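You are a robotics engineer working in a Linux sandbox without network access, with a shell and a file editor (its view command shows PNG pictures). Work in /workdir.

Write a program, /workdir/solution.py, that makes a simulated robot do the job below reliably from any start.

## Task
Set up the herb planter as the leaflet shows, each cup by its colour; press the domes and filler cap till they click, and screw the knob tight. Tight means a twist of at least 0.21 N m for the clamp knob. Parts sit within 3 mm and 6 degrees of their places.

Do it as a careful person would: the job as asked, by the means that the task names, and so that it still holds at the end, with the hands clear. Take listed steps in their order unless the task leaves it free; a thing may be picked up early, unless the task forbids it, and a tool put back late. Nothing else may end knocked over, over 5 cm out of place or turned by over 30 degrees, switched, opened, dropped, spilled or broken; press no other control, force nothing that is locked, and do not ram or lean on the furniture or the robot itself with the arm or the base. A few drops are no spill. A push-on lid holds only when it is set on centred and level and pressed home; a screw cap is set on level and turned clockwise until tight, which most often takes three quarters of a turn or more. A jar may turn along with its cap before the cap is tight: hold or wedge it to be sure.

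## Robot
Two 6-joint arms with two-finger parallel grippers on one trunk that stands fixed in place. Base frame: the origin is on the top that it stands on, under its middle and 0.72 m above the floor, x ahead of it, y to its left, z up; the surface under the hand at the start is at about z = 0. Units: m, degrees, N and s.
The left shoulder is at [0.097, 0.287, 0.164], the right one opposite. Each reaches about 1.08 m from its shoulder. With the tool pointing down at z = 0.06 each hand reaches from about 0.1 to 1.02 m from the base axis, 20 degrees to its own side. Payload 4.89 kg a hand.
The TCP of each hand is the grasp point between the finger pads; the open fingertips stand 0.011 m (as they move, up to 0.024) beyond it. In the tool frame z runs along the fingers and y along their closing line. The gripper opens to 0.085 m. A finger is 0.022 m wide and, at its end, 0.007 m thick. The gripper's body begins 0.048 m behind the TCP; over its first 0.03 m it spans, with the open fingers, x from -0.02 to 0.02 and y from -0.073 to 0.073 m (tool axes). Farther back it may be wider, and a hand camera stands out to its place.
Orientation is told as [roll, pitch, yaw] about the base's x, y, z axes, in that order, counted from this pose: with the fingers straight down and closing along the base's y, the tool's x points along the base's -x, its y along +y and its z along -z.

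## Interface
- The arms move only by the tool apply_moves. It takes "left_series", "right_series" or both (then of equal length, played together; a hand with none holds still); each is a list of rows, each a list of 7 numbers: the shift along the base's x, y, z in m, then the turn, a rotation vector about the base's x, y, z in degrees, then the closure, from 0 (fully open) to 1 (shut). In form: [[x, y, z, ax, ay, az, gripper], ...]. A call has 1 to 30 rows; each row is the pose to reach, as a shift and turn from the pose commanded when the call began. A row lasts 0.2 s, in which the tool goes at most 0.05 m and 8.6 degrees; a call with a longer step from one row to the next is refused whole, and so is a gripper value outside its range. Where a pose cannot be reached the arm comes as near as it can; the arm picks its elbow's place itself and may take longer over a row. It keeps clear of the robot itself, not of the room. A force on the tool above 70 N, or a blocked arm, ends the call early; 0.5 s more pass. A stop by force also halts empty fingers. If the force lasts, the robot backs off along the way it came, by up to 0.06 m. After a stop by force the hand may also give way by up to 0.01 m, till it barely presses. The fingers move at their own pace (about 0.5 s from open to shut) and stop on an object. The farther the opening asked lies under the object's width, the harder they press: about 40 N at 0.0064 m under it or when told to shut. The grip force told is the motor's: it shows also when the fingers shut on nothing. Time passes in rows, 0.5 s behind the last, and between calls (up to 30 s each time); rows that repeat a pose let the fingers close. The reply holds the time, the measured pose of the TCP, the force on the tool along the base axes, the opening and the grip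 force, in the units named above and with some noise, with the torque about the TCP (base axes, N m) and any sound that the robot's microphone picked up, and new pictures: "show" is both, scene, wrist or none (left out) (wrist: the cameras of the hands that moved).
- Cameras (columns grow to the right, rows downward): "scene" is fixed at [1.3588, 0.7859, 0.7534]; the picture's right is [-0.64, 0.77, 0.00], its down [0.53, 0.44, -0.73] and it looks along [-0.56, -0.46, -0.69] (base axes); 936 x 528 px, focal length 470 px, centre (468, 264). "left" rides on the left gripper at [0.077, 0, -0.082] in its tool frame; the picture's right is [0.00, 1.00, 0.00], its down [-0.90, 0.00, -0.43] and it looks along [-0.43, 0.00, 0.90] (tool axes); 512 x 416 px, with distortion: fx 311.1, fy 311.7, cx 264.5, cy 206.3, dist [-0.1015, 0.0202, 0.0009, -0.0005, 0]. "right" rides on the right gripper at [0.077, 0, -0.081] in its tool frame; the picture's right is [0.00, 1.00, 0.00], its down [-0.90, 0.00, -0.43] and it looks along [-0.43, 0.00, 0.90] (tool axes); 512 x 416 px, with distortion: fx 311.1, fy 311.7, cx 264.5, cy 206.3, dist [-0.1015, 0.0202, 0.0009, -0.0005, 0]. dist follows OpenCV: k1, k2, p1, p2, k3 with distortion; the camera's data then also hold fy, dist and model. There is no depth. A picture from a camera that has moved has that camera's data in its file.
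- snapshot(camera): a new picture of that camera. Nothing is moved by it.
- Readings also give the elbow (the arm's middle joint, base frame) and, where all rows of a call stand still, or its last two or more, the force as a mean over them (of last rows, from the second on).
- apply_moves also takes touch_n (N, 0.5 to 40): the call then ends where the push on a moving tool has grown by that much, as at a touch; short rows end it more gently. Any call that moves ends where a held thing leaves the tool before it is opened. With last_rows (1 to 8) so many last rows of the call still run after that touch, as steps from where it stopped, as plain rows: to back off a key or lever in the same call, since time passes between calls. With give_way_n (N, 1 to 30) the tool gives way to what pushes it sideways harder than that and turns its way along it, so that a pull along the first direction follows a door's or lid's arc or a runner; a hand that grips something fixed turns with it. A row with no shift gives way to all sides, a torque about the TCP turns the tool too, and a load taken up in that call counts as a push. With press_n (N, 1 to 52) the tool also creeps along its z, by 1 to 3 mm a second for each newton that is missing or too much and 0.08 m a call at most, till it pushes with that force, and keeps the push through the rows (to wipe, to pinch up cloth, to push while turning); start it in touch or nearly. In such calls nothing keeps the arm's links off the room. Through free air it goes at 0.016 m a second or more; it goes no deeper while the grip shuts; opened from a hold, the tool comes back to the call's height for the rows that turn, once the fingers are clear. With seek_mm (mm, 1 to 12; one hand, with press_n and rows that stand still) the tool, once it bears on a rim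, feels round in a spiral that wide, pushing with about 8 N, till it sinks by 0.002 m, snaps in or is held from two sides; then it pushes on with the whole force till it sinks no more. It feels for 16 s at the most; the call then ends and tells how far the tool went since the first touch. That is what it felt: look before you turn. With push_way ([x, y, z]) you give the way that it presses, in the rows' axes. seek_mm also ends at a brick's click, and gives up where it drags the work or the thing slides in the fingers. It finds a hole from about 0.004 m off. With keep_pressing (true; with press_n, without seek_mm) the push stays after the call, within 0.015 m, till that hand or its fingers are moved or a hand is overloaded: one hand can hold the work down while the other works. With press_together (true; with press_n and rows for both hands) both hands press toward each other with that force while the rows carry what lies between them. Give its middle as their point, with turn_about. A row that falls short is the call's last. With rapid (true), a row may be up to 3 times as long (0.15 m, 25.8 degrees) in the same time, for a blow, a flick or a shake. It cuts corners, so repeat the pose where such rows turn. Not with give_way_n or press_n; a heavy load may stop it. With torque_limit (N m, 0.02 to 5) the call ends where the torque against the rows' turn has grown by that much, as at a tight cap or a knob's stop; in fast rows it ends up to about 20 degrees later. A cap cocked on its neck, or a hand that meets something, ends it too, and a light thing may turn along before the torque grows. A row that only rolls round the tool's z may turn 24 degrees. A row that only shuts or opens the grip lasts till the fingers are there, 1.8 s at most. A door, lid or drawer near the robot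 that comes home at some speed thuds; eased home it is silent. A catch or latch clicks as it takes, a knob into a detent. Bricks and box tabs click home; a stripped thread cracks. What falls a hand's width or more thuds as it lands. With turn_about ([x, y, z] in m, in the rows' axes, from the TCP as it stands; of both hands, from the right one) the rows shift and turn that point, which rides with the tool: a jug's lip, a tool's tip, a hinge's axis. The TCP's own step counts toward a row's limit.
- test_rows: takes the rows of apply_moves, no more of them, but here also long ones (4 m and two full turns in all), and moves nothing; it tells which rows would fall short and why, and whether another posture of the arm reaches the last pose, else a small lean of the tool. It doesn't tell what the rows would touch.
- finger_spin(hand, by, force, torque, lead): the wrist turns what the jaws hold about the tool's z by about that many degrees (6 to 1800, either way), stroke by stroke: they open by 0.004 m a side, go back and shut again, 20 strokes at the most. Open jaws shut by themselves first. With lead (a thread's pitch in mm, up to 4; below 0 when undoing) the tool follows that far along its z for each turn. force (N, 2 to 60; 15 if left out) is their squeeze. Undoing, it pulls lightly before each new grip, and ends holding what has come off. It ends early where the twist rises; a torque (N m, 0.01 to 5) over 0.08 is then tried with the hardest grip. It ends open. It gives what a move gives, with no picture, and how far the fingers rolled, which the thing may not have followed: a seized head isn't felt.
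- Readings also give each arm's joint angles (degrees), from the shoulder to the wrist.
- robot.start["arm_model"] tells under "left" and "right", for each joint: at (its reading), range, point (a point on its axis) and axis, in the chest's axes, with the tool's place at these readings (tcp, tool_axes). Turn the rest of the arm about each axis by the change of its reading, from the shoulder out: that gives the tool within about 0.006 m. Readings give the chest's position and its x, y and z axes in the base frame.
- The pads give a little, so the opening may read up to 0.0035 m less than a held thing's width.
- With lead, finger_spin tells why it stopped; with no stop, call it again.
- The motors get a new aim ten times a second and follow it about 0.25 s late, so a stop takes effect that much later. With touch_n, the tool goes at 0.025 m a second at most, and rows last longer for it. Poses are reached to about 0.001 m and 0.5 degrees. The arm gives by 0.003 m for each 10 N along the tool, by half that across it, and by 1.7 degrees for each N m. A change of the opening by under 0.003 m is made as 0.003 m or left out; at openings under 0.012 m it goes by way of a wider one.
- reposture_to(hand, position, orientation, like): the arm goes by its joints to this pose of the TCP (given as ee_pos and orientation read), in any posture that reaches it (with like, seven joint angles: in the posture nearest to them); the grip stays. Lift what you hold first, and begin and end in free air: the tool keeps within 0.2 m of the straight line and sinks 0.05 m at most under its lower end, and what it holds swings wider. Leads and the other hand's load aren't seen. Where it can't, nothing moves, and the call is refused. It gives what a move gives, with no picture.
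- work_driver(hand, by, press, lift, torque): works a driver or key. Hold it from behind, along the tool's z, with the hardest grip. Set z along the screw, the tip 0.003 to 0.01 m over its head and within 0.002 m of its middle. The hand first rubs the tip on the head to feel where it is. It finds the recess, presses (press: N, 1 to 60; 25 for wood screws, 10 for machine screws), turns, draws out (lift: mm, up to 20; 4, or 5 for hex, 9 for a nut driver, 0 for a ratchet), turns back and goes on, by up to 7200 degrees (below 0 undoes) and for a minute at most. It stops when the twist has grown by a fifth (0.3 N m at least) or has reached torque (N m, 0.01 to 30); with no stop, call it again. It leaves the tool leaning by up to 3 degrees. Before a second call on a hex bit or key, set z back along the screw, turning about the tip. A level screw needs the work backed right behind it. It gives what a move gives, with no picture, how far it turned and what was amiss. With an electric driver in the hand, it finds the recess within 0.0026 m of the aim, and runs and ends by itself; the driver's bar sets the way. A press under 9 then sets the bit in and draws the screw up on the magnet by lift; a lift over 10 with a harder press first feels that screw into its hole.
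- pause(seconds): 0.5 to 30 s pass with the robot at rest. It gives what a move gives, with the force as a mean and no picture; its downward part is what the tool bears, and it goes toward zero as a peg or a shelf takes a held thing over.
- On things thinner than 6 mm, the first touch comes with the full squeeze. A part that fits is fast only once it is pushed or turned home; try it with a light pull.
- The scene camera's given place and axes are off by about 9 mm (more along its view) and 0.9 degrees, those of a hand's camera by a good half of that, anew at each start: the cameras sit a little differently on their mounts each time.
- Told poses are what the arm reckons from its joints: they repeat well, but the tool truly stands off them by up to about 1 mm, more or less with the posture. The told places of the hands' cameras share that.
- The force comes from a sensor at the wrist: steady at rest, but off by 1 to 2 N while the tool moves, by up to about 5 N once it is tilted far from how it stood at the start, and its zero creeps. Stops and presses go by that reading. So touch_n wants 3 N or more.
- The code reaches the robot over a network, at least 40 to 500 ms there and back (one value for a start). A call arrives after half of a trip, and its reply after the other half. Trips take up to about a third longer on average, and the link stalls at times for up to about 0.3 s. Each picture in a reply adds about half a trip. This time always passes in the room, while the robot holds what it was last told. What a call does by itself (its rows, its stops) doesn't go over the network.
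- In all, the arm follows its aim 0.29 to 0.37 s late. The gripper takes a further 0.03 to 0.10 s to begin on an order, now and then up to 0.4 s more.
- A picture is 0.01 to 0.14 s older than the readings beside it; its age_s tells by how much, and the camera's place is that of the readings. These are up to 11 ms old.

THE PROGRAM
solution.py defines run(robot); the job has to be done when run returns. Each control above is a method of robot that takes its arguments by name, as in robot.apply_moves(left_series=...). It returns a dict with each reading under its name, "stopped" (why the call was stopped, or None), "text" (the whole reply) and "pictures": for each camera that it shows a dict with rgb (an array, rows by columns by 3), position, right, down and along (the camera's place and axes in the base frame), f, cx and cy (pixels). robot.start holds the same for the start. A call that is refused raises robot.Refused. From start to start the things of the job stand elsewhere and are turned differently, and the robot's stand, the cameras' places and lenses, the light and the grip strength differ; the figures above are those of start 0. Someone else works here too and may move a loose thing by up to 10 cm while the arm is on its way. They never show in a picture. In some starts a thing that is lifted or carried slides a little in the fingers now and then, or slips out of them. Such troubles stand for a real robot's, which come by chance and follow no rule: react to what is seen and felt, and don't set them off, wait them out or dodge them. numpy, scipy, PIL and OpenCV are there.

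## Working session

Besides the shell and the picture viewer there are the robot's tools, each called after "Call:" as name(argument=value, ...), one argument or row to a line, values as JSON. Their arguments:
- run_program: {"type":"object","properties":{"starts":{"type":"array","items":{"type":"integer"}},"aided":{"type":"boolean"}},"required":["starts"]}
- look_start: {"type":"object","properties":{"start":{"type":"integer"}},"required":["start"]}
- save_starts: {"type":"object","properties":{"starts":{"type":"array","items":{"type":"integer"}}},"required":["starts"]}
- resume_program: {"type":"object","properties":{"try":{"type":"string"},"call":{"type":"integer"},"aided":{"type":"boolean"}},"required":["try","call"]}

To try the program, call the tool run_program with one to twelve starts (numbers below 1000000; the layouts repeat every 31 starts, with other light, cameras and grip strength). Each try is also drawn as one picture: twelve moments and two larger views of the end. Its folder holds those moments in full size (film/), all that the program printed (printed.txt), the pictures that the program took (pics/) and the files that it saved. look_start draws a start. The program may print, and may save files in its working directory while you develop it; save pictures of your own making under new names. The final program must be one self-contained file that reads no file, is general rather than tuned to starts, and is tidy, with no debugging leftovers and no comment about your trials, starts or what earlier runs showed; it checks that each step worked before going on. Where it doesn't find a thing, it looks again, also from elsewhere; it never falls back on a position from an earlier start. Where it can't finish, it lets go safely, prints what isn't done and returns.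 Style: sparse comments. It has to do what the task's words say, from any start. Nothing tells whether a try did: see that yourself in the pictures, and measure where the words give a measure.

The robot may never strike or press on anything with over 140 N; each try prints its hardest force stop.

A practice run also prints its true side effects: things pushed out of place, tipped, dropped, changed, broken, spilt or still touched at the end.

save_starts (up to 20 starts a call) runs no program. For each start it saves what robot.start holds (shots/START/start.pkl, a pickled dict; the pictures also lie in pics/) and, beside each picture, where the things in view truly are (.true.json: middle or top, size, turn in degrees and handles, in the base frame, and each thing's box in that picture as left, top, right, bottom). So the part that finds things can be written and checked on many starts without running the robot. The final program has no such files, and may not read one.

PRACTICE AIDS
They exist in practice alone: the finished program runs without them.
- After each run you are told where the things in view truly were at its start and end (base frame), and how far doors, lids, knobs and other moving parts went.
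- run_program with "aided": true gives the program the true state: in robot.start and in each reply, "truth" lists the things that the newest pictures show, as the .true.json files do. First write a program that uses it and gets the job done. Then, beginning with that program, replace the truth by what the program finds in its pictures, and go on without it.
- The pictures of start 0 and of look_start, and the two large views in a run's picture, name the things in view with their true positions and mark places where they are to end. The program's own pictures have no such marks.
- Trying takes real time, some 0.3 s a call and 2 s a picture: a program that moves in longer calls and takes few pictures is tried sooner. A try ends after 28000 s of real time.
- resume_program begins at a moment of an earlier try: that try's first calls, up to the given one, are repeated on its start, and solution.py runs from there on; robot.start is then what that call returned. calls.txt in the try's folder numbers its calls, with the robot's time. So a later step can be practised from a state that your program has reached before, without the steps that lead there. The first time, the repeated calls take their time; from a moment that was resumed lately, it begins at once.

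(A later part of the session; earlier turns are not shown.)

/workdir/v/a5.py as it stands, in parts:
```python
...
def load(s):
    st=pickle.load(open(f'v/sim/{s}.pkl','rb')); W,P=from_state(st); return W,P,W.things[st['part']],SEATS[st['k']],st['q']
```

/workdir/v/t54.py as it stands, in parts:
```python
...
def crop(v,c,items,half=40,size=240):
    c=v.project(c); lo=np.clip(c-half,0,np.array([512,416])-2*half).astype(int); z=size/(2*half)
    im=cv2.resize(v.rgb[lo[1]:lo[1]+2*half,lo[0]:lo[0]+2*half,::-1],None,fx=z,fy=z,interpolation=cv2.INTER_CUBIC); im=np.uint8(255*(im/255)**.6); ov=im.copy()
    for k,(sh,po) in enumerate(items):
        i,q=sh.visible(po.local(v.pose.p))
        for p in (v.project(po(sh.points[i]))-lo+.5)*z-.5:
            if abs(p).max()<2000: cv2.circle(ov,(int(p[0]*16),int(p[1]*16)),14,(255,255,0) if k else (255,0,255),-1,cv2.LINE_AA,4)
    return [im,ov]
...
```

Call:
run_program(
  starts=[372,375,377,378,391,392,393,395,396,399,400,402],
)

```text
start 372: the program ran to its end; ended at 1414 s after 596 calls; force stops 0; side effects: none; picture: runs/026_start372/film.png
truly, at the start (base frame, m): planter tank middle [0.583, 0.348, 0.04], turned 46.0 degrees; water pump middle [1.01, 0.69, 0.029], turned -10.0 degrees; planter deck middle [0.365, 0.098, 0.023], turned 52.0 degrees; purple pod cup middle [0.888, 0.524, 0.036], turned 45.0 degrees; seed pellet middle [0.893, 0.307, 0.039], turned 89.0 degrees; yellow pod cup middle [0.782, 0.444, 0.036], turned -34.0 degrees; seed pellet middle [0.895, 0.423, 0.039], turned 45.0 degrees; orange pod cup middle [1.055, 0.546, 0.018], turned -41.0 degrees; seed pellet middle [0.941, 0.47, 0.039], turned 45.0 degrees; blue pod cup middle [0.841, 0.477, 0.036], turned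 45.0 degrees; seed pellet middle [0.884, 0.243, 0.031], turned -64.0 degrees; level stick middle [0.876, 0.707, 0.007], turned -39.0 degrees; lamp post middle [0.502, 0.103, 0.108], turned 52.0 degrees; grow lamp middle [0.471, -0.01, 0.017], turned 52.0 degrees; clear dome middle [0.801, 0.313, 0.018], turned 103.0 degrees; clear dome middle [1.128, 0.564, 0.018], turned -163.0 degrees
truly, at the end (base frame, m): planter tank middle [0.584, 0.347, 0.04], turned 46.0 degrees; planter deck middle [0.596, 0.336, 0.087], turned 46.0 degrees; purple pod cup middle [0.559, 0.249, 0.065], turned -29.0 degrees; seed pellet middle [0.635, 0.42, 0.072], turned 106.0 degrees; yellow pod cup middle [0.68, 0.377, 0.065], turned -95.0 degrees; seed pellet middle [0.513, 0.293, 0.072], turned 45.0 degrees; orange pod cup middle [0.634, 0.42, 0.065], turned 93.0 degrees; seed pellet middle [0.559, 0.25, 0.072], turned 27.0 degrees; blue pod cup middle [0.513, 0.294, 0.065], turned 15.0 degrees; seed pellet middle [0.68, 0.378, 0.072], turned -64.0 degrees; level stick middle [0.604, 0.28, 0.061], turned -134.0 degrees; lamp post middle [0.535, 0.395, 0.12], turned 136.0 degrees; grow lamp middle [0.569, 0.361, 0.198], turned 45.0 degrees; clear dome middle [0.634, 0.42, 0.104], turned 119.0 degrees; clear dome middle [0.559, 0.249, 0.104], turned -16.0 degrees; clear dome middle [0.513, 0.294, 0.104], turned 99.0 degrees
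Setback: the arm finds no free way
The knob is tight at 0.28 N m.
Done.

start 375: the program ran to its end; ended at 1097 s after 521 calls; force stops 0; side effects: none; picture: runs/026_start375/film.png
truly, at the start (base frame, m): planter tank middle [0.545, 0.357, 0.04], turned 45.0 degrees; water pump middle [0.929, 0.324, 0.037], turned 110.0 degrees; planter deck middle [0.3, 0.076, 0.023], turned 7.0 degrees; purple pod cup middle [0.888, 0.524, 0.036], turned 45.0 degrees; seed pellet middle [0.847, 0.722, 0.031], turned -135.0 degrees; yellow pod cup middle [0.729, 0.404, 0.019], turned 87.0 degrees; seed pellet middle [0.895, 0.423, 0.039], turned 45.0 degrees; orange pod cup middle [1.0, 0.612, 0.028], turned -96.0 degrees; seed pellet middle [0.941, 0.47, 0.039], turned 45.0 degrees; blue pod cup middle [0.842, 0.464, 0.036], turned -67.0 degrees; seed pellet middle [1.089, 0.596, 0.031], turned 129.0 degrees; level stick middle [1.043, 0.403, 0.011], turned 61.0 degrees; lamp post middle [0.522, 0.055, 0.108], turned 41.0 degrees; grow lamp middle [0.47, -0.05, 0.017], turned 41.0 degrees; clear dome middle [0.681, 0.275, 0.018], turned -159.0 degrees; clear dome middle [0.782, 0.222, 0.018], turned 0.0 degrees
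truly, at the end (base frame, m): planter tank middle [0.544, 0.358, 0.04], turned 46.0 degrees; planter deck middle [0.557, 0.347, 0.087], turned 46.0 degrees; purple pod cup middle [0.519, 0.261, 0.065], turned 1.0 degrees; seed pellet middle [0.596, 0.431, 0.072], turned -159.0 degrees; yellow pod cup middle [0.642, 0.387, 0.065], turned 88.0 degrees; seed pellet middle [0.472, 0.306, 0.072], turned 37.0 degrees; orange pod cup middle [0.596, 0.432, 0.065], turned -95.0 degrees; seed pellet middle [0.642, 0.387, 0.072], turned 45.0 degrees; blue pod cup middle [0.473, 0.306, 0.065], turned -83.0 degrees; seed pellet middle [0.518, 0.262, 0.072], turned 127.0 degrees; level stick middle [0.565, 0.291, 0.061], turned -128.0 degrees; lamp post middle [0.495, 0.406, 0.12], turned 46.0 degrees; grow lamp middle [0.529, 0.371, 0.198], turned 44.0 degrees; clear dome middle [0.473, 0.306, 0.104], turned -160.0 degrees; clear dome middle [0.596, 0.432, 0.104], turned -3.0 degrees; clear dome middle [0.642, 0.387, 0.104], turned 22.0 degrees
The knob is tight at 0.27 N m.
Done.

start 377: the program ran to its end; ended at 1307 s after 573 calls; force stops 0; side effects: none; picture: runs/026_start377/film.png
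truly, at the start (base frame, m): planter tank middle [0.531, 0.311, 0.04], turned 44.0 degrees; water pump middle [0.95, 0.68, 0.029], turned 143.0 degrees; planter deck middle [0.267, 0.088, 0.023], turned -35.0 degrees; purple pod cup middle [0.852, 0.488, 0.036], turned 45.0 degrees; seed pellet middle [0.787, 0.368, 0.039], turned -15.0 degrees; yellow pod cup middle [0.695, 0.283, 0.028], turned -39.0 degrees; seed pellet middle [0.859, 0.388, 0.039], turned 45.0 degrees; orange pod cup middle [0.899, 0.535, 0.036], turned 45.0 degrees; seed pellet middle [0.906, 0.435, 0.039], turned 45.0 degrees; blue pod cup middle [0.805, 0.442, 0.036], turned 45.0 degrees; seed pellet middle [0.945, 0.297, 0.031], turned 0.0 degrees; level stick middle [0.974, 0.334, 0.012], turned 173.0 degrees; lamp post middle [0.471, 0.051, 0.108], turned 47.0 degrees; grow lamp middle [0.486, -0.075, 0.022], turned 42.0 degrees; clear dome middle [0.834, 0.258, 0.024], turned -60.0 degrees; clear dome middle [0.75, 0.235, 0.018], turned 153.0 degrees
truly, at the end (base frame, m): planter tank middle [0.531, 0.311, 0.04], turned 44.0 degrees; planter deck middle [0.543, 0.298, 0.087], turned 44.0 degrees; purple pod cup middle [0.503, 0.214, 0.065], turned -1.0 degrees; seed pellet middle [0.457, 0.262, 0.072], turned -17.0 degrees; yellow pod cup middle [0.629, 0.336, 0.065], turned -40.0 degrees; seed pellet middle [0.585, 0.382, 0.072], turned 56.0 degrees; orange pod cup middle [0.585, 0.382, 0.065], turned 43.0 degrees; seed pellet middle [0.63, 0.335, 0.072], turned 43.0 degrees; blue pod cup middle [0.457, 0.261, 0.065], turned 44.0 degrees; seed pellet middle [0.502, 0.213, 0.072], turned -2.0 degrees; level stick middle [0.549, 0.243, 0.061], turned -156.0 degrees; lamp post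 middle [0.483, 0.36, 0.12], turned 44.0 degrees; grow lamp middle [0.515, 0.324, 0.198], turned 42.0 degrees; clear dome middle [0.585, 0.382, 0.104], turned -46.0 degrees; clear dome middle [0.457, 0.261, 0.104], turned -178.0 degrees; clear dome middle [0.629, 0.336, 0.104], turned 4.0 degrees
Setback: the arm finds no free way
The knob is tight at 0.27 N m.
Done.

start 378: the program ran to its end; ended at 1098 s after 526 calls; force stops 0; side effects: none; picture: runs/026_start378/film.png
truly, at the start (base frame, m): planter tank middle [0.571, 0.341, 0.04], turned 35.0 degrees; water pump middle [0.725, 0.298, 0.029], turned -137.0 degrees; planter deck middle [0.339, 0.111, 0.023], turned -153.0 degrees; purple pod cup middle [0.888, 0.524, 0.036], turned 45.0 degrees; seed pellet middle [0.828, 0.261, 0.031], turned 50.0 degrees; yellow pod cup middle [0.773, 0.423, 0.036], turned -135.0 degrees; seed pellet middle [0.895, 0.423, 0.039], turned 45.0 degrees; orange pod cup middle [0.69, 0.693, 0.028], turned 141.0 degrees; seed pellet middle [0.941, 0.47, 0.039], turned 45.0 degrees; blue pod cup middle [0.841, 0.477, 0.036], turned 45.0 degrees; seed pellet middle [0.963, 0.658, 0.031], turned -164.0 degrees; level stick middle [0.784, 0.33, 0.007], turned 19.0 degrees; lamp post middle [0.535, 0.069, 0.108], turned 46.0 degrees; grow lamp middle [0.492, -0.04, 0.017], turned 46.0 degrees; clear dome middle [0.883, 0.339, 0.026], turned 36.0 degrees; clear dome middle [0.632, 0.147, 0.018], turned -110.0 degrees
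truly, at the end (base frame, m): planter tank middle [0.571, 0.341, 0.04], turned 35.0 degrees; planter deck middle [0.581, 0.328, 0.087], turned 35.0 degrees; purple pod cup middle [0.527, 0.251, 0.065], turned -26.0 degrees; seed pellet middle [0.491, 0.304, 0.072], turned 53.0 degrees; yellow pod cup middle [0.672, 0.352, 0.065], turned -119.0 degrees; seed pellet middle [0.635, 0.405, 0.072], turned 50.0 degrees; orange pod cup middle [0.635, 0.405, 0.065], turned 72.0 degrees; seed pellet middle [0.671, 0.352, 0.072], turned 49.0 degrees; blue pod cup middle [0.491, 0.304, 0.065], turned 36.0 degrees; seed pellet middle [0.526, 0.252, 0.072], turned 172.0 degrees; level stick middle [0.578, 0.272, 0.061], turned 95.0 degrees; lamp post middle [0.531, 0.397, 0.12], turned 35.0 degrees; grow lamp middle [0.559, 0.357, 0.198], turned 34.0 degrees; clear dome middle [0.672, 0.352, 0.104], turned 38.0 degrees; clear dome middle [0.491, 0.304, 0.104], turned -90.0 degrees; clear dome middle [0.635, 0.405, 0.104], turned -150.0 degrees
Setback: the purple isn't gripped well
The knob is tight at 0.29 N m.
Done.

start 391: the program ran to its end; ended at 1396 s after 567 calls; force stops 0; side effects: none; picture: runs/026_start391/film.png
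truly, at the start (base frame, m): planter tank middle [0.574, 0.356, 0.04], turned 48.0 degrees; water pump middle [0.927, 0.267, 0.033], turned -83.0 degrees; planter deck middle [0.305, 0.131, 0.023], turned -51.0 degrees; purple pod cup middle [0.888, 0.524, 0.036], turned 45.0 degrees; seed pellet middle [0.66, 0.212, 0.031], turned 121.0 degrees; yellow pod cup middle [0.695, 0.551, 0.018], turned 54.0 degrees; seed pellet middle [0.895, 0.423, 0.039], turned 45.0 degrees; orange pod cup middle [0.719, 0.767, 0.028], turned 70.0 degrees; seed pellet middle [0.941, 0.47, 0.039], turned 45.0 degrees; blue pod cup middle [0.833, 0.451, 0.036], turned -135.0 degrees; seed pellet middle [1.067, 0.398, 0.031], turned 140.0 degrees; level stick middle [0.742, 0.395, 0.007], turned 53.0 degrees; lamp post middle [0.527, 0.07, 0.108], turned 36.0 degrees; grow lamp middle [0.674, 0.08, 0.013], turned 45.0 degrees; clear dome middle [0.707, 0.254, 0.018], turned 8.0 degrees; clear dome middle [1.124, 0.568, 0.018], turned -139.0 degrees
truly, at the end (base frame, m): planter tank middle [0.574, 0.356, 0.04], turned 48.0 degrees; planter deck middle [0.588, 0.345, 0.087], turned 49.0 degrees; purple pod cup middle [0.553, 0.258, 0.065], turned -28.0 degrees; seed pellet middle [0.506, 0.3, 0.072], turned 140.0 degrees; yellow pod cup middle [0.67, 0.39, 0.065], turned 34.0 degrees; orange pod cup middle [0.623, 0.432, 0.065], turned 8.0 degrees; seed pellet middle [0.671, 0.389, 0.072], turned 47.0 degrees; blue pod cup middle [0.506, 0.3, 0.065], turned 168.0 degrees; seed pellet middle [0.554, 0.258, 0.072], turned 128.0 degrees; level stick middle [0.598, 0.29, 0.061], turned 48.0 degrees; lamp post middle [0.523, 0.401, 0.12], turned 48.0 degrees; grow lamp middle [0.558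, 0.368, 0.198], turned 46.0 degrees; clear dome middle [0.506, 0.3, 0.104], turned 11.0 degrees; clear dome middle [0.553, 0.258, 0.104], turned 45.0 degrees; clear dome middle [0.623, 0.432, 0.104], turned 137.0 degrees; clear dome middle [0.67, 0.39, 0.104], turned -111.0 degrees
Setback: the dome slipped out
Setback: the planter isn't where it was
The knob is tight at 0.28 N m.
Done.

start 392: the program ran to its end; ended at 1380 s after 541 calls; force stops 0; side effects: none; picture: runs/026_start392/film.png
truly, at the start (base frame, m): planter tank middle [0.587, 0.359, 0.04], turned 42.0 degrees; water pump middle [0.775, 0.59, 0.034], turned -68.0 degrees; planter deck middle [0.335, 0.096, 0.023], turned 56.0 degrees; purple pod cup middle [0.888, 0.524, 0.036], turned 45.0 degrees; seed pellet middle [0.669, 0.241, 0.031], turned -48.0 degrees; yellow pod cup middle [0.808, 0.318, 0.028], turned 45.0 degrees; seed pellet middle [0.895, 0.423, 0.039], turned 45.0 degrees; orange pod cup middle [0.97, 0.566, 0.036], turned 44.0 degrees; seed pellet middle [0.941, 0.47, 0.039], turned 45.0 degrees; blue pod cup middle [0.841, 0.477, 0.036], turned 45.0 degrees; seed pellet middle [1.109, 0.542, 0.031], turned -42.0 degrees; level stick middle [0.809, 0.626, 0.007], turned -27.0 degrees; lamp post middle [0.471, 0.11, 0.108], turned 56.0 degrees; grow lamp middle [0.449, -0.005, 0.017], turned 56.0 degrees; clear dome middle [0.809, 0.2, 0.018], turned 150.0 degrees; clear dome middle [0.671, 0.171, 0.018], turned -135.0 degrees
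truly, at the end (base frame, m): planter tank middle [0.587, 0.359, 0.04], turned 42.0 degrees; planter deck middle [0.6, 0.346, 0.087], turned 42.0 degrees; purple pod cup middle [0.557, 0.263, 0.065], turned -3.0 degrees; seed pellet middle [0.512, 0.31, 0.072], turned -30.0 degrees; yellow pod cup middle [0.687, 0.381, 0.065], turned -2.0 degrees; seed pellet middle [0.643, 0.428, 0.072], turned 57.0 degrees; orange pod cup middle [0.643, 0.428, 0.065], turned 11.0 degrees; seed pellet middle [0.686, 0.382, 0.072], turned 45.0 degrees; blue pod cup middle [0.513, 0.31, 0.065], turned 12.0 degrees; seed pellet middle [0.557, 0.262, 0.072], turned -60.0 degrees; level stick middle [0.604, 0.291, 0.061], turned 133.0 degrees; lamp post middle [0.541, 0.409, 0.12], turned 132.0 degrees; grow lamp middle [0.573, 0.373, 0.198], turned 41.0 degrees; clear dome middle [0.643, 0.428, 0.104], turned 177.0 degrees; clear dome middle [0.513, 0.31, 0.104], turned -123.0 degrees; clear dome middle [0.687, 0.381, 0.104], turned 153.0 degrees
Setback: the cap isn't gripped well
The knob is tight at 0.30 N m.
Done.

start 393: the program ran to its end; ended at 1348 s after 509 calls; force stops 0; side effects: none; picture: runs/026_start393/film.png
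truly, at the start (base frame, m): planter tank middle [0.512, 0.413, 0.04], turned 43.0 degrees; water pump middle [0.727, 0.374, 0.029], turned 143.0 degrees; planter deck middle [0.313, 0.18, 0.023], turned 38.0 degrees; purple pod cup middle [0.817, 0.595, 0.036], turned 45.0 degrees; seed pellet middle [0.983, 0.713, 0.031], turned -1.0 degrees; yellow pod cup middle [0.711, 0.472, 0.036], turned -65.0 degrees; seed pellet middle [0.824, 0.494, 0.039], turned 45.0 degrees; orange pod cup middle [0.824, 0.722, 0.036], turned 44.0 degrees; seed pellet middle [0.871, 0.541, 0.039], turned 45.0 degrees; blue pod cup middle [0.751, 0.541, 0.036], turned 94.0 degrees; seed pellet middle [0.9, 0.503, 0.039], turned -66.0 degrees; level stick middle [0.855, 0.406, 0.015], turned 149.0 degrees; lamp post middle [0.447, 0.151, 0.108], turned 38.0 degrees; grow lamp middle [0.389, 0.049, 0.017], turned 38.0 degrees; clear dome middle [0.787, 0.329, 0.018], turned 2.0 degrees; clear dome middle [0.662, 0.242, 0.018], turned 50.0 degrees
truly, at the end (base frame, m): planter tank middle [0.512, 0.414, 0.04], turned 42.0 degrees; planter deck middle [0.523, 0.402, 0.087], turned 42.0 degrees; purple pod cup middle [0.48, 0.319, 0.065], turned 27.0 degrees; seed pellet middle [0.48, 0.319, 0.072], turned -12.0 degrees; yellow pod cup middle [0.61, 0.438, 0.065], turned -38.0 degrees; seed pellet middle [0.439, 0.366, 0.072], turned 43.0 degrees; orange pod cup middle [0.567, 0.485, 0.065], turned 41.0 degrees; seed pellet middle [0.568, 0.485, 0.072], turned 46.0 degrees; blue pod cup middle [0.438, 0.366, 0.065], turned 61.0 degrees; seed pellet middle [0.609, 0.437, 0.072], turned -67.0 degrees; level stick middle [0.528, 0.347, 0.061], turned -145.0 degrees; lamp post middle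 [0.466, 0.464, 0.12], turned 42.0 degrees; grow lamp middle [0.498, 0.427, 0.198], turned 40.0 degrees; clear dome middle [0.567, 0.485, 0.104], turned 45.0 degrees; clear dome middle [0.438, 0.366, 0.104], turned 62.0 degrees; clear dome middle [0.48, 0.319, 0.104], turned -113.0 degrees
Setback: the dome doesn't click
The knob is tight at 0.35 N m.
Done.

start 395: the program ran to its end; ended at 1098 s after 525 calls; force stops 0; side effects: none; picture: runs/026_start395/film.png
truly, at the start (base frame, m): planter tank middle [0.505, 0.415, 0.04], turned 37.0 degrees; water pump middle [0.677, 0.369, 0.029], turned 69.0 degrees; planter deck middle [0.215, 0.248, 0.022], turned 136.0 degrees; purple pod cup middle [0.817, 0.595, 0.036], turned 45.0 degrees; seed pellet middle [0.642, 0.192, 0.031], turned -129.0 degrees; yellow pod cup middle [0.723, 0.501, 0.036], turned 45.0 degrees; seed pellet middle [0.824, 0.494, 0.039], turned 45.0 degrees; orange pod cup middle [0.797, 0.863, 0.028], turned -179.0 degrees; seed pellet middle [0.871, 0.541, 0.039], turned 45.0 degrees; blue pod cup middle [0.77, 0.548, 0.036], turned 45.0 degrees; seed pellet middle [0.686, 0.265, 0.031], turned -71.0 degrees; level stick middle [0.599, 0.595, 0.007], turned 169.0 degrees; lamp post middle [0.436, 0.181, 0.108], turned 44.0 degrees; grow lamp middle [0.321, -0.006, 0.017], turned 55.0 degrees; clear dome middle [0.737, 0.328, 0.018], turned -106.0 degrees; clear dome middle [0.978, 0.69, 0.018], turned 154.0 degrees
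truly, at the end (base frame, m): planter tank middle [0.505, 0.415, 0.04], turned 37.0 degrees; planter deck middle [0.516, 0.402, 0.087], turned 37.0 degrees; purple pod cup middle [0.465, 0.325, 0.065], turned 22.0 degrees; seed pellet middle [0.426, 0.374, 0.072], turned -110.0 degrees; yellow pod cup middle [0.606, 0.429, 0.065], turned 66.0 degrees; seed pellet middle [0.606, 0.429, 0.072], turned 40.0 degrees; orange pod cup middle [0.569, 0.48, 0.065], turned 173.0 degrees; seed pellet middle [0.466, 0.325, 0.072], turned 22.0 degrees; blue pod cup middle [0.427, 0.375, 0.065], turned 38.0 degrees; seed pellet middle [0.568, 0.481, 0.072], turned -47.0 degrees; level stick middle [0.515, 0.346, 0.061], turned -117.0 degrees; lamp post middle [0.464, 0.469, 0.12], turned 37.0 degrees; grow lamp middle [0.491, 0.429, 0.198], turned 35.0 degrees; clear dome middle [0.427, 0.375, 0.104], turned -129.0 degrees; clear dome middle [0.465, 0.325, 0.104], turned -177.0 degrees; clear dome middle [0.569, 0.48, 0.104], turned -8.0 degrees
Setback: the deck isn't gripped well
Setback: the deck isn't gripped well
The knob is tight at 0.30 N m.
Done.

start 396: the program ran to its end; ended at 1046 s after 470 calls; force stops 0; side effects: none; picture: runs/026_start396/film.png
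truly, at the start (base frame, m): planter tank middle [0.508, 0.41, 0.04], turned 43.0 degrees; water pump middle [0.575, 0.216, 0.029], turned 53.0 degrees; planter deck middle [0.24, 0.195, 0.021], turned -127.0 degrees; purple pod cup middle [0.817, 0.595, 0.036], turned 45.0 degrees; seed pellet middle [0.834, 0.777, 0.031], turned 21.0 degrees; yellow pod cup middle [0.748, 0.474, 0.036], turned 164.0 degrees; seed pellet middle [0.824, 0.494, 0.039], turned 45.0 degrees; orange pod cup middle [0.985, 0.676, 0.028], turned -170.0 degrees; seed pellet middle [0.871, 0.541, 0.039], turned 45.0 degrees; blue pod cup middle [0.77, 0.548, 0.036], turned 45.0 degrees; seed pellet middle [0.94, 0.43, 0.031], turned 26.0 degrees; level stick middle [0.726, 0.389, 0.007], turned -70.0 degrees; lamp post middle [0.463, 0.153, 0.108], turned 51.0 degrees; grow lamp middle [0.43, 0.04, 0.017], turned 51.0 degrees; clear dome middle [0.613, 0.306, 0.018], turned -102.0 degrees; clear dome middle [0.758, 0.723, 0.022], turned 0.0 degrees
truly, at the end (base frame, m): planter tank middle [0.509, 0.41, 0.04], turned 42.0 degrees; planter deck middle [0.521, 0.398, 0.087], turned 42.0 degrees; purple pod cup middle [0.478, 0.315, 0.065], turned 41.0 degrees; seed pellet middle [0.608, 0.434, 0.072], turned 0.0 degrees; yellow pod cup middle [0.608, 0.434, 0.065], turned 162.0 degrees; seed pellet middle [0.435, 0.363, 0.072], turned 36.0 degrees; orange pod cup middle [0.564, 0.481, 0.065], turned -174.0 degrees; seed pellet middle [0.565, 0.481, 0.072], turned 51.0 degrees; blue pod cup middle [0.434, 0.363, 0.065], turned 41.0 degrees; seed pellet middle [0.478, 0.315, 0.072], turned 22.0 degrees; level stick middle [0.525, 0.343, 0.061], turned -121.0 degrees; lamp post middle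 [0.463, 0.461, 0.12], turned 132.0 degrees; grow lamp middle [0.494, 0.424, 0.198], turned 41.0 degrees; clear dome middle [0.434, 0.363, 0.104], turned -120.0 degrees; clear dome middle [0.608, 0.434, 0.104], turned -34.0 degrees; clear dome middle [0.564, 0.481, 0.104], turned -131.0 degrees
The knob is tight at 0.30 N m.
Done.

start 399: the program ran to its end; ended at 1178 s after 519 calls; force stops 0; side effects: none; picture: runs/026_start399/film.png
truly, at the start (base frame, m): planter tank middle [0.572, 0.434, 0.04], turned 48.0 degrees; water pump middle [0.634, 0.302, 0.029], turned 141.0 degrees; planter deck middle [0.282, 0.162, 0.023], turned -125.0 degrees; purple pod cup middle [0.888, 0.594, 0.036], turned 45.0 degrees; seed pellet middle [0.734, 0.324, 0.031], turned -119.0 degrees; yellow pod cup middle [0.754, 0.406, 0.028], turned -81.0 degrees; seed pellet middle [0.895, 0.494, 0.039], turned 45.0 degrees; orange pod cup middle [0.934, 0.641, 0.036], turned 45.0 degrees; seed pellet middle [0.941, 0.541, 0.039], turned 45.0 degrees; blue pod cup middle [0.841, 0.548, 0.036], turned 45.0 degrees; seed pellet middle [0.792, 0.523, 0.039], turned -65.0 degrees; level stick middle [0.918, 0.779, 0.007], turned -91.0 degrees; lamp post middle [0.496, 0.152, 0.108], turned 49.0 degrees; grow lamp middle [0.459, 0.041, 0.017], turned 49.0 degrees; clear dome middle [1.044, 0.611, 0.022], turned 170.0 degrees; clear dome middle [0.822, 0.314, 0.018], turned 1.0 degrees
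truly, at the end (base frame, m): planter tank middle [0.571, 0.434, 0.04], turned 48.0 degrees; planter deck middle [0.584, 0.423, 0.087], turned 48.0 degrees; purple pod cup middle [0.549, 0.337, 0.065], turned 19.0 degrees; seed pellet middle [0.501, 0.379, 0.072], turned -116.0 degrees; yellow pod cup middle [0.666, 0.468, 0.065], turned -63.0 degrees; seed pellet middle [0.667, 0.468, 0.072], turned 48.0 degrees; orange pod cup middle [0.619, 0.511, 0.065], turned 48.0 degrees; seed pellet middle [0.549, 0.337, 0.072], turned 33.0 degrees; blue pod cup middle [0.502, 0.379, 0.065], turned 17.0 degrees; seed pellet middle [0.618, 0.512, 0.072], turned -57.0 degrees; level stick middle [0.593, 0.369, 0.061], turned -107.0 degrees; lamp post middle [0.52, 0.48, 0.12], turned 48.0 degrees; grow lamp middle [0.555, 0.447, 0.198], turned 47.0 degrees; clear dome middle [0.549, 0.337, 0.104], turned 176.0 degrees; clear dome middle [0.619, 0.511, 0.104], turned 4.0 degrees; clear dome middle [0.666, 0.468, 0.104], turned 44.0 degrees
The knob is tight at 0.28 N m.
Done.

start 400: the program ran to its end; ended at 1280 s after 608 calls; force stops 0; side effects: none; picture: runs/026_start400/film.png
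truly, at the start (base frame, m): planter tank middle [0.583, 0.365, 0.04], turned 53.0 degrees; water pump middle [0.758, 0.512, 0.037], turned 51.0 degrees; planter deck middle [0.328, 0.107, 0.023], turned -32.0 degrees; purple pod cup middle [0.888, 0.524, 0.036], turned 45.0 degrees; seed pellet middle [0.919, 0.38, 0.039], turned -133.0 degrees; yellow pod cup middle [0.794, 0.43, 0.036], turned 45.0 degrees; seed pellet middle [0.895, 0.423, 0.039], turned 45.0 degrees; orange pod cup middle [0.786, 0.737, 0.028], turned -59.0 degrees; seed pellet middle [0.941, 0.47, 0.039], turned 45.0 degrees; blue pod cup middle [0.841, 0.477, 0.036], turned 45.0 degrees; seed pellet middle [0.944, 0.75, 0.031], turned -66.0 degrees; level stick middle [0.871, 0.252, 0.007], turned -112.0 degrees; lamp post middle [0.534, 0.06, 0.108], turned 45.0 degrees; grow lamp middle [0.489, -0.048, 0.017], turned 45.0 degrees; clear dome middle [1.008, 0.358, 0.023], turned 23.0 degrees; clear dome middle [1.031, 0.455, 0.026], turned -111.0 degrees
truly, at the end (base frame, m): planter tank middle [0.583, 0.365, 0.04], turned 53.0 degrees; planter deck middle [0.596, 0.354, 0.087], turned 53.0 degrees; purple pod cup middle [0.569, 0.266, 0.065], turned -22.0 degrees; seed pellet middle [0.624, 0.444, 0.072], turned -125.0 degrees; yellow pod cup middle [0.675, 0.405, 0.065], turned 22.0 degrees; seed pellet middle [0.519, 0.304, 0.072], turned 35.0 degrees; orange pod cup middle [0.624, 0.444, 0.065], turned -75.0 degrees; seed pellet middle [0.675, 0.406, 0.072], turned 47.0 degrees; blue pod cup middle [0.518, 0.304, 0.065], turned 22.0 degrees; seed pellet middle [0.569, 0.266, 0.072], turned -89.0 degrees; level stick middle [0.611, 0.301, 0.061], turned -145.0 degrees; lamp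 post middle [0.528, 0.407, 0.12], turned 143.0 degrees; grow lamp middle [0.567, 0.376, 0.198], turned 51.0 degrees; clear dome middle [0.675, 0.405, 0.104], turned 77.0 degrees; clear dome middle [0.569, 0.266, 0.104], turned -127.0 degrees; clear dome middle [0.518, 0.304, 0.104], turned -78.0 degrees
Setback: the arm finds no free way
The knob is tight at 0.29 N m.
Done.

start 402: the program ran to its end; ended at 1145 s after 526 calls; force stops 0; side effects: none; picture: runs/026_start402/film.png
truly, at the start (base frame, m): planter tank middle [0.493, 0.339, 0.04], turned -137.0 degrees; water pump middle [0.927, 0.378, 0.037], turned 128.0 degrees; planter deck middle [0.281, 0.115, 0.023], turned 135.0 degrees; purple pod cup middle [0.817, 0.524, 0.036], turned 45.0 degrees; seed pellet middle [1.067, 0.583, 0.031], turned 176.0 degrees; yellow pod cup middle [0.693, 0.34, 0.028], turned 152.0 degrees; seed pellet middle [0.824, 0.423, 0.039], turned 45.0 degrees; orange pod cup middle [0.712, 0.636, 0.019], turned 78.0 degrees; seed pellet middle [0.871, 0.47, 0.039], turned 45.0 degrees; blue pod cup middle [0.77, 0.477, 0.036], turned 45.0 degrees; seed pellet middle [0.905, 0.691, 0.031], turned 57.0 degrees; level stick middle [0.772, 0.248, 0.007], turned 69.0 degrees; lamp post middle [0.462, 0.076, 0.108], turned 50.0 degrees; grow lamp middle [0.428, -0.036, 0.017], turned 50.0 degrees; clear dome middle [0.56, 0.19, 0.018], turned 4.0 degrees; clear dome middle [0.663, 0.149, 0.018], turned -114.0 degrees
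truly, at the end (base frame, m): planter tank middle [0.493, 0.339, 0.04], turned -137.0 degrees; planter deck middle [0.481, 0.35, 0.087], turned -137.0 degrees; purple pod cup middle [0.524, 0.434, 0.065], turned 42.0 degrees; seed pellet middle [0.524, 0.433, 0.072], turned -171.0 degrees; yellow pod cup middle [0.395, 0.313, 0.065], turned -164.0 degrees; seed pellet middle [0.567, 0.386, 0.072], turned 40.0 degrees; orange pod cup middle [0.439, 0.267, 0.065], turned 9.0 degrees; seed pellet middle [0.439, 0.267, 0.072], turned 30.0 degrees; blue pod cup middle [0.568, 0.387, 0.065], turned 44.0 degrees; seed pellet middle [0.396, 0.314, 0.072], turned 24.0 degrees; level stick middle [0.477, 0.405, 0.061], turned -169.0 degrees; lamp post middle [0.54, 0.289, 0.12], turned 133.0 degrees; grow lamp middle [0.509, 0.326, 0.198], turned -138.0 degrees; clear dome middle [0.568, 0.387, 0.104], turned 17.0 degrees; clear dome middle [0.439, 0.267, 0.104], turned -101.0 degrees; clear dome middle [0.524, 0.434, 0.104], turned 149.0 degrees
The knob is tight at 0.28 N m.
Done.
```

```bash
cd /workdir && ls runs/026_start372 runs/026_start372/film; ls runs/026_start372/pics | tail -5; ls runs/026_start372/pics | wc -l
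```

```text
runs/026_start372:
calls.txt
film
film.png
pics
printed.txt
solution.py

runs/026_start372/film:
00_0s.png
01_37s.png
02_115s.png
03_152s.png
04_214s.png
05_322s.png
06_447s.png
07_616s.png
08_844s.png
09_992s.png
10_1163s.png
11_1414s.png
636_left.png
646_left.json
646_left.png
648_left.json
648_left.png
268
```

```bash
cd /workdir && ls runs/026_start372/pics | head -8; cat > v/ends.py <<'EOF'
import sys,glob,json,re,numpy as np
from PIL import Image,ImageDraw
runs=sorted(glob.glob(f'runs/{sys.argv[1]}_*')); im=Image.new('RGB',(4*400,3*325))
for i,r in enumerate(runs):
    f=sorted(glob.glob(r+'/pics/*_left.png'))[-int(sys.argv[2])]
    t=Image.open(f).convert('RGB').resize((400,325)); ImageDraw.Draw(t).text((4,4),r[-3:],fill='yellow'); im.paste(t,(i%4*400,i//4*325))
im.save('v/m.png')
im=Image.new('RGB',(4*400,3*400))
for i,r in enumerate(runs):
    t=Image.open(sorted(glob.glob(r+'/film/*.png'))[-1]).convert('RGB'); w,h=t.size
    t=t.crop((int(w*.43),int(h*.2),int(w*.43+h*.4),int(h*.6))).resize((400,400),Image.LANCZOS); ImageDraw.Draw(t).text((4,4),r[-3:],fill='yellow'); im.paste(t,(i%4*400,i//4*400))
im.save('v/m2.png')
EOF
python v/ends.py 026 2
```

```text
000_left.json
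000_left.png
000_right.json
000_right.png
000_scene.json
000_scene.png
005_left.json
005_left.png
```

View /workdir/v/m2.png

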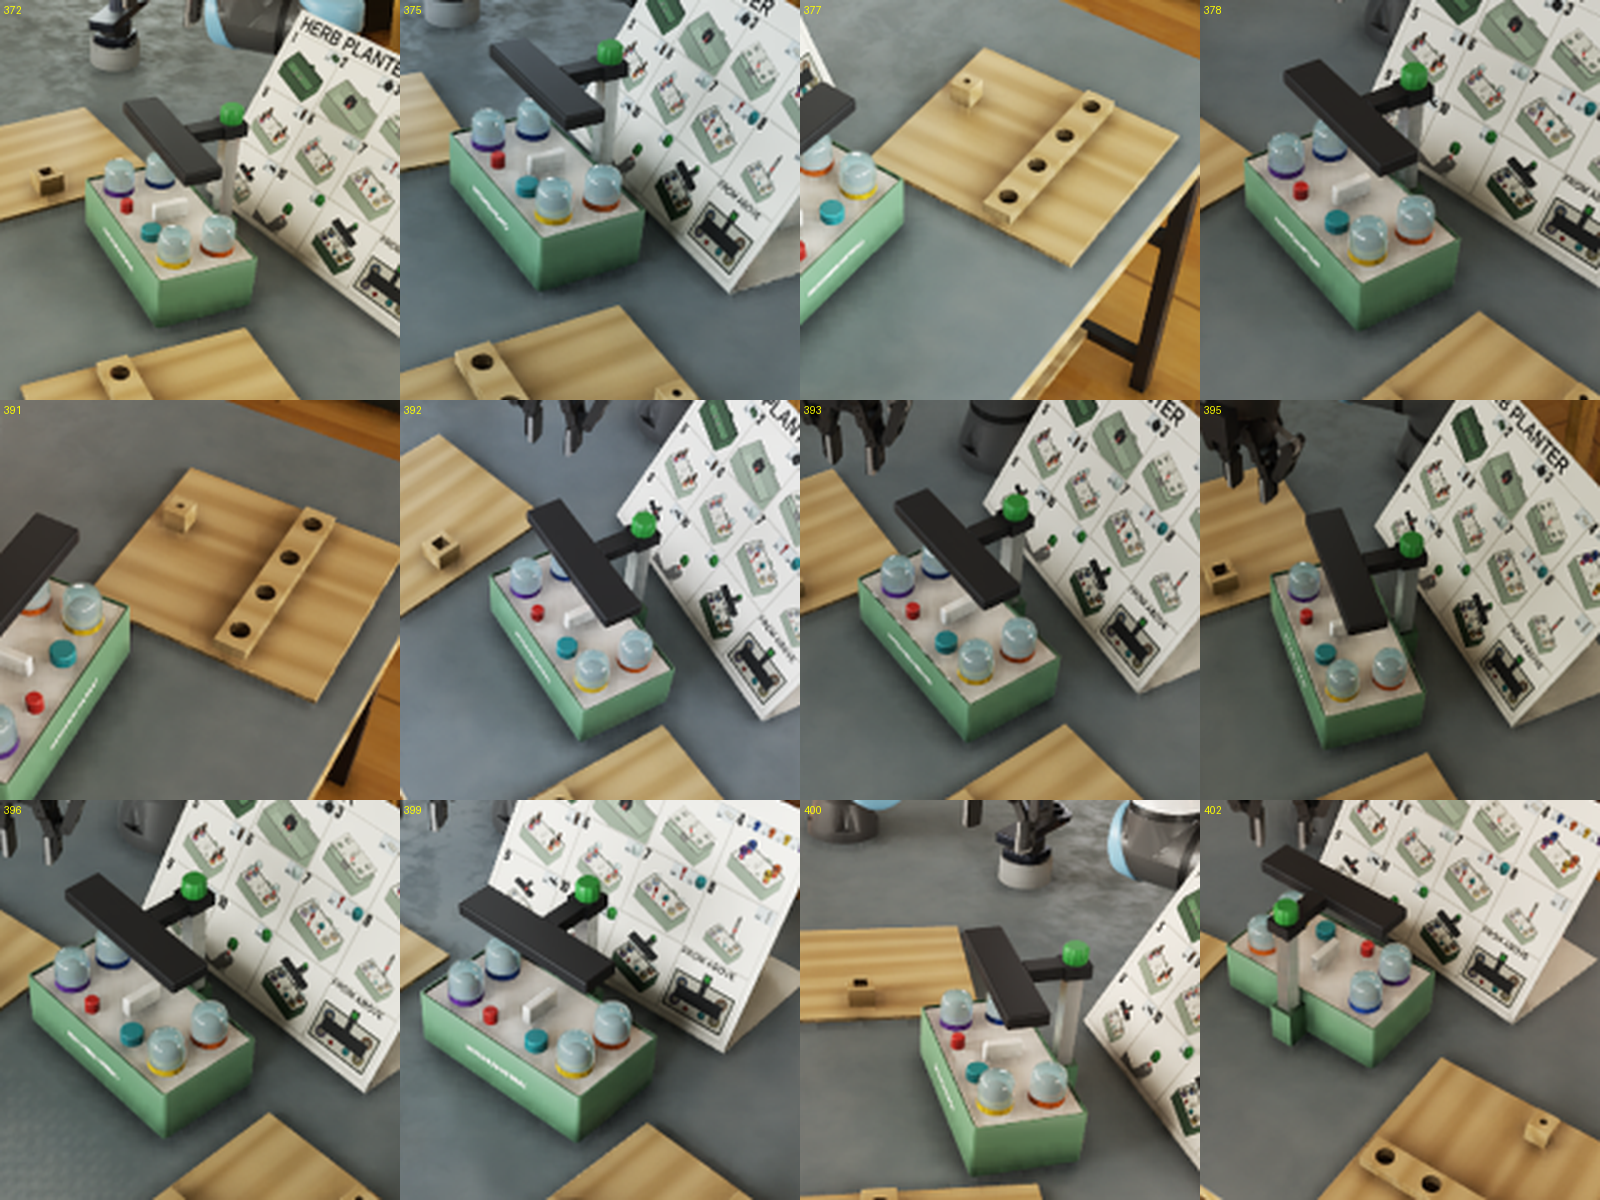

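```bash
cd /workdir && cat > v/ends2.py <<'EOF'
import sys,glob,json,numpy as np
from PIL import Image,ImageDraw
runs=sorted(glob.glob(f'runs/{sys.argv[1]}_*'))
def crop(r,k,z,half,size):
    c=json.load(open(r+'/pics/000_scene.json')); t=Image.open(sorted(glob.glob(r+'/film/*.png'))[k]).convert('RGB'); s=t.size[0]/936
    d=np.array([.54,.37,z])-c['position']; dep=d@c['along']; u=(c['cx']+c['f']*(d@c['right'])/dep)*s; v=(c['cy']+c['f']*(d@c['down'])/dep)*s; h=half*c['f']/dep*s
    t=t.crop((int(u-h),int(v-h),int(u+h),int(v+h))).resize((size,size),Image.LANCZOS); ImageDraw.Draw(t).text((4,4),r[-3:],fill='yellow'); return t
im=Image.new('RGB',(4*360,3*360))
for i,r in enumerate(runs): im.paste(crop(r,-1,.1,.24,360),(i%4*360,i//4*360))
im.save('v/m2.png')
im=Image.new('RGB',(4*320,3*260))
for i,r in enumerate(runs):
    best=None
    for f in sorted(glob.glob(r+'/pics/*_left.json'))[15:]:
        c=json.load(open(f)); p=np.array(c['position']); a=np.array(c['along']); dn=np.array(c['down'])
        z=.9027*a-.4302*dn; x=-.4302*a-.9027*dn; tcp=p-.0772*x+.0818*z
        if np.linalg.norm(tcp[:2]-[.52,.36])<.11 and tcp[2]<.125 and z[2]<-.99: best=f; break
    if best:
        t=Image.open(best[:-4]+'png').convert('RGB').resize((320,260)); ImageDraw.Draw(t).text((4,4),r[-3:],fill='yellow'); im.paste(t,(i%4*320,i//4*260))
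im.save('v/m.png')
EOF
python v/ends2.py 026 || cat runs/026_start372/pics/000_scene.json
```

```text
(no output)
```

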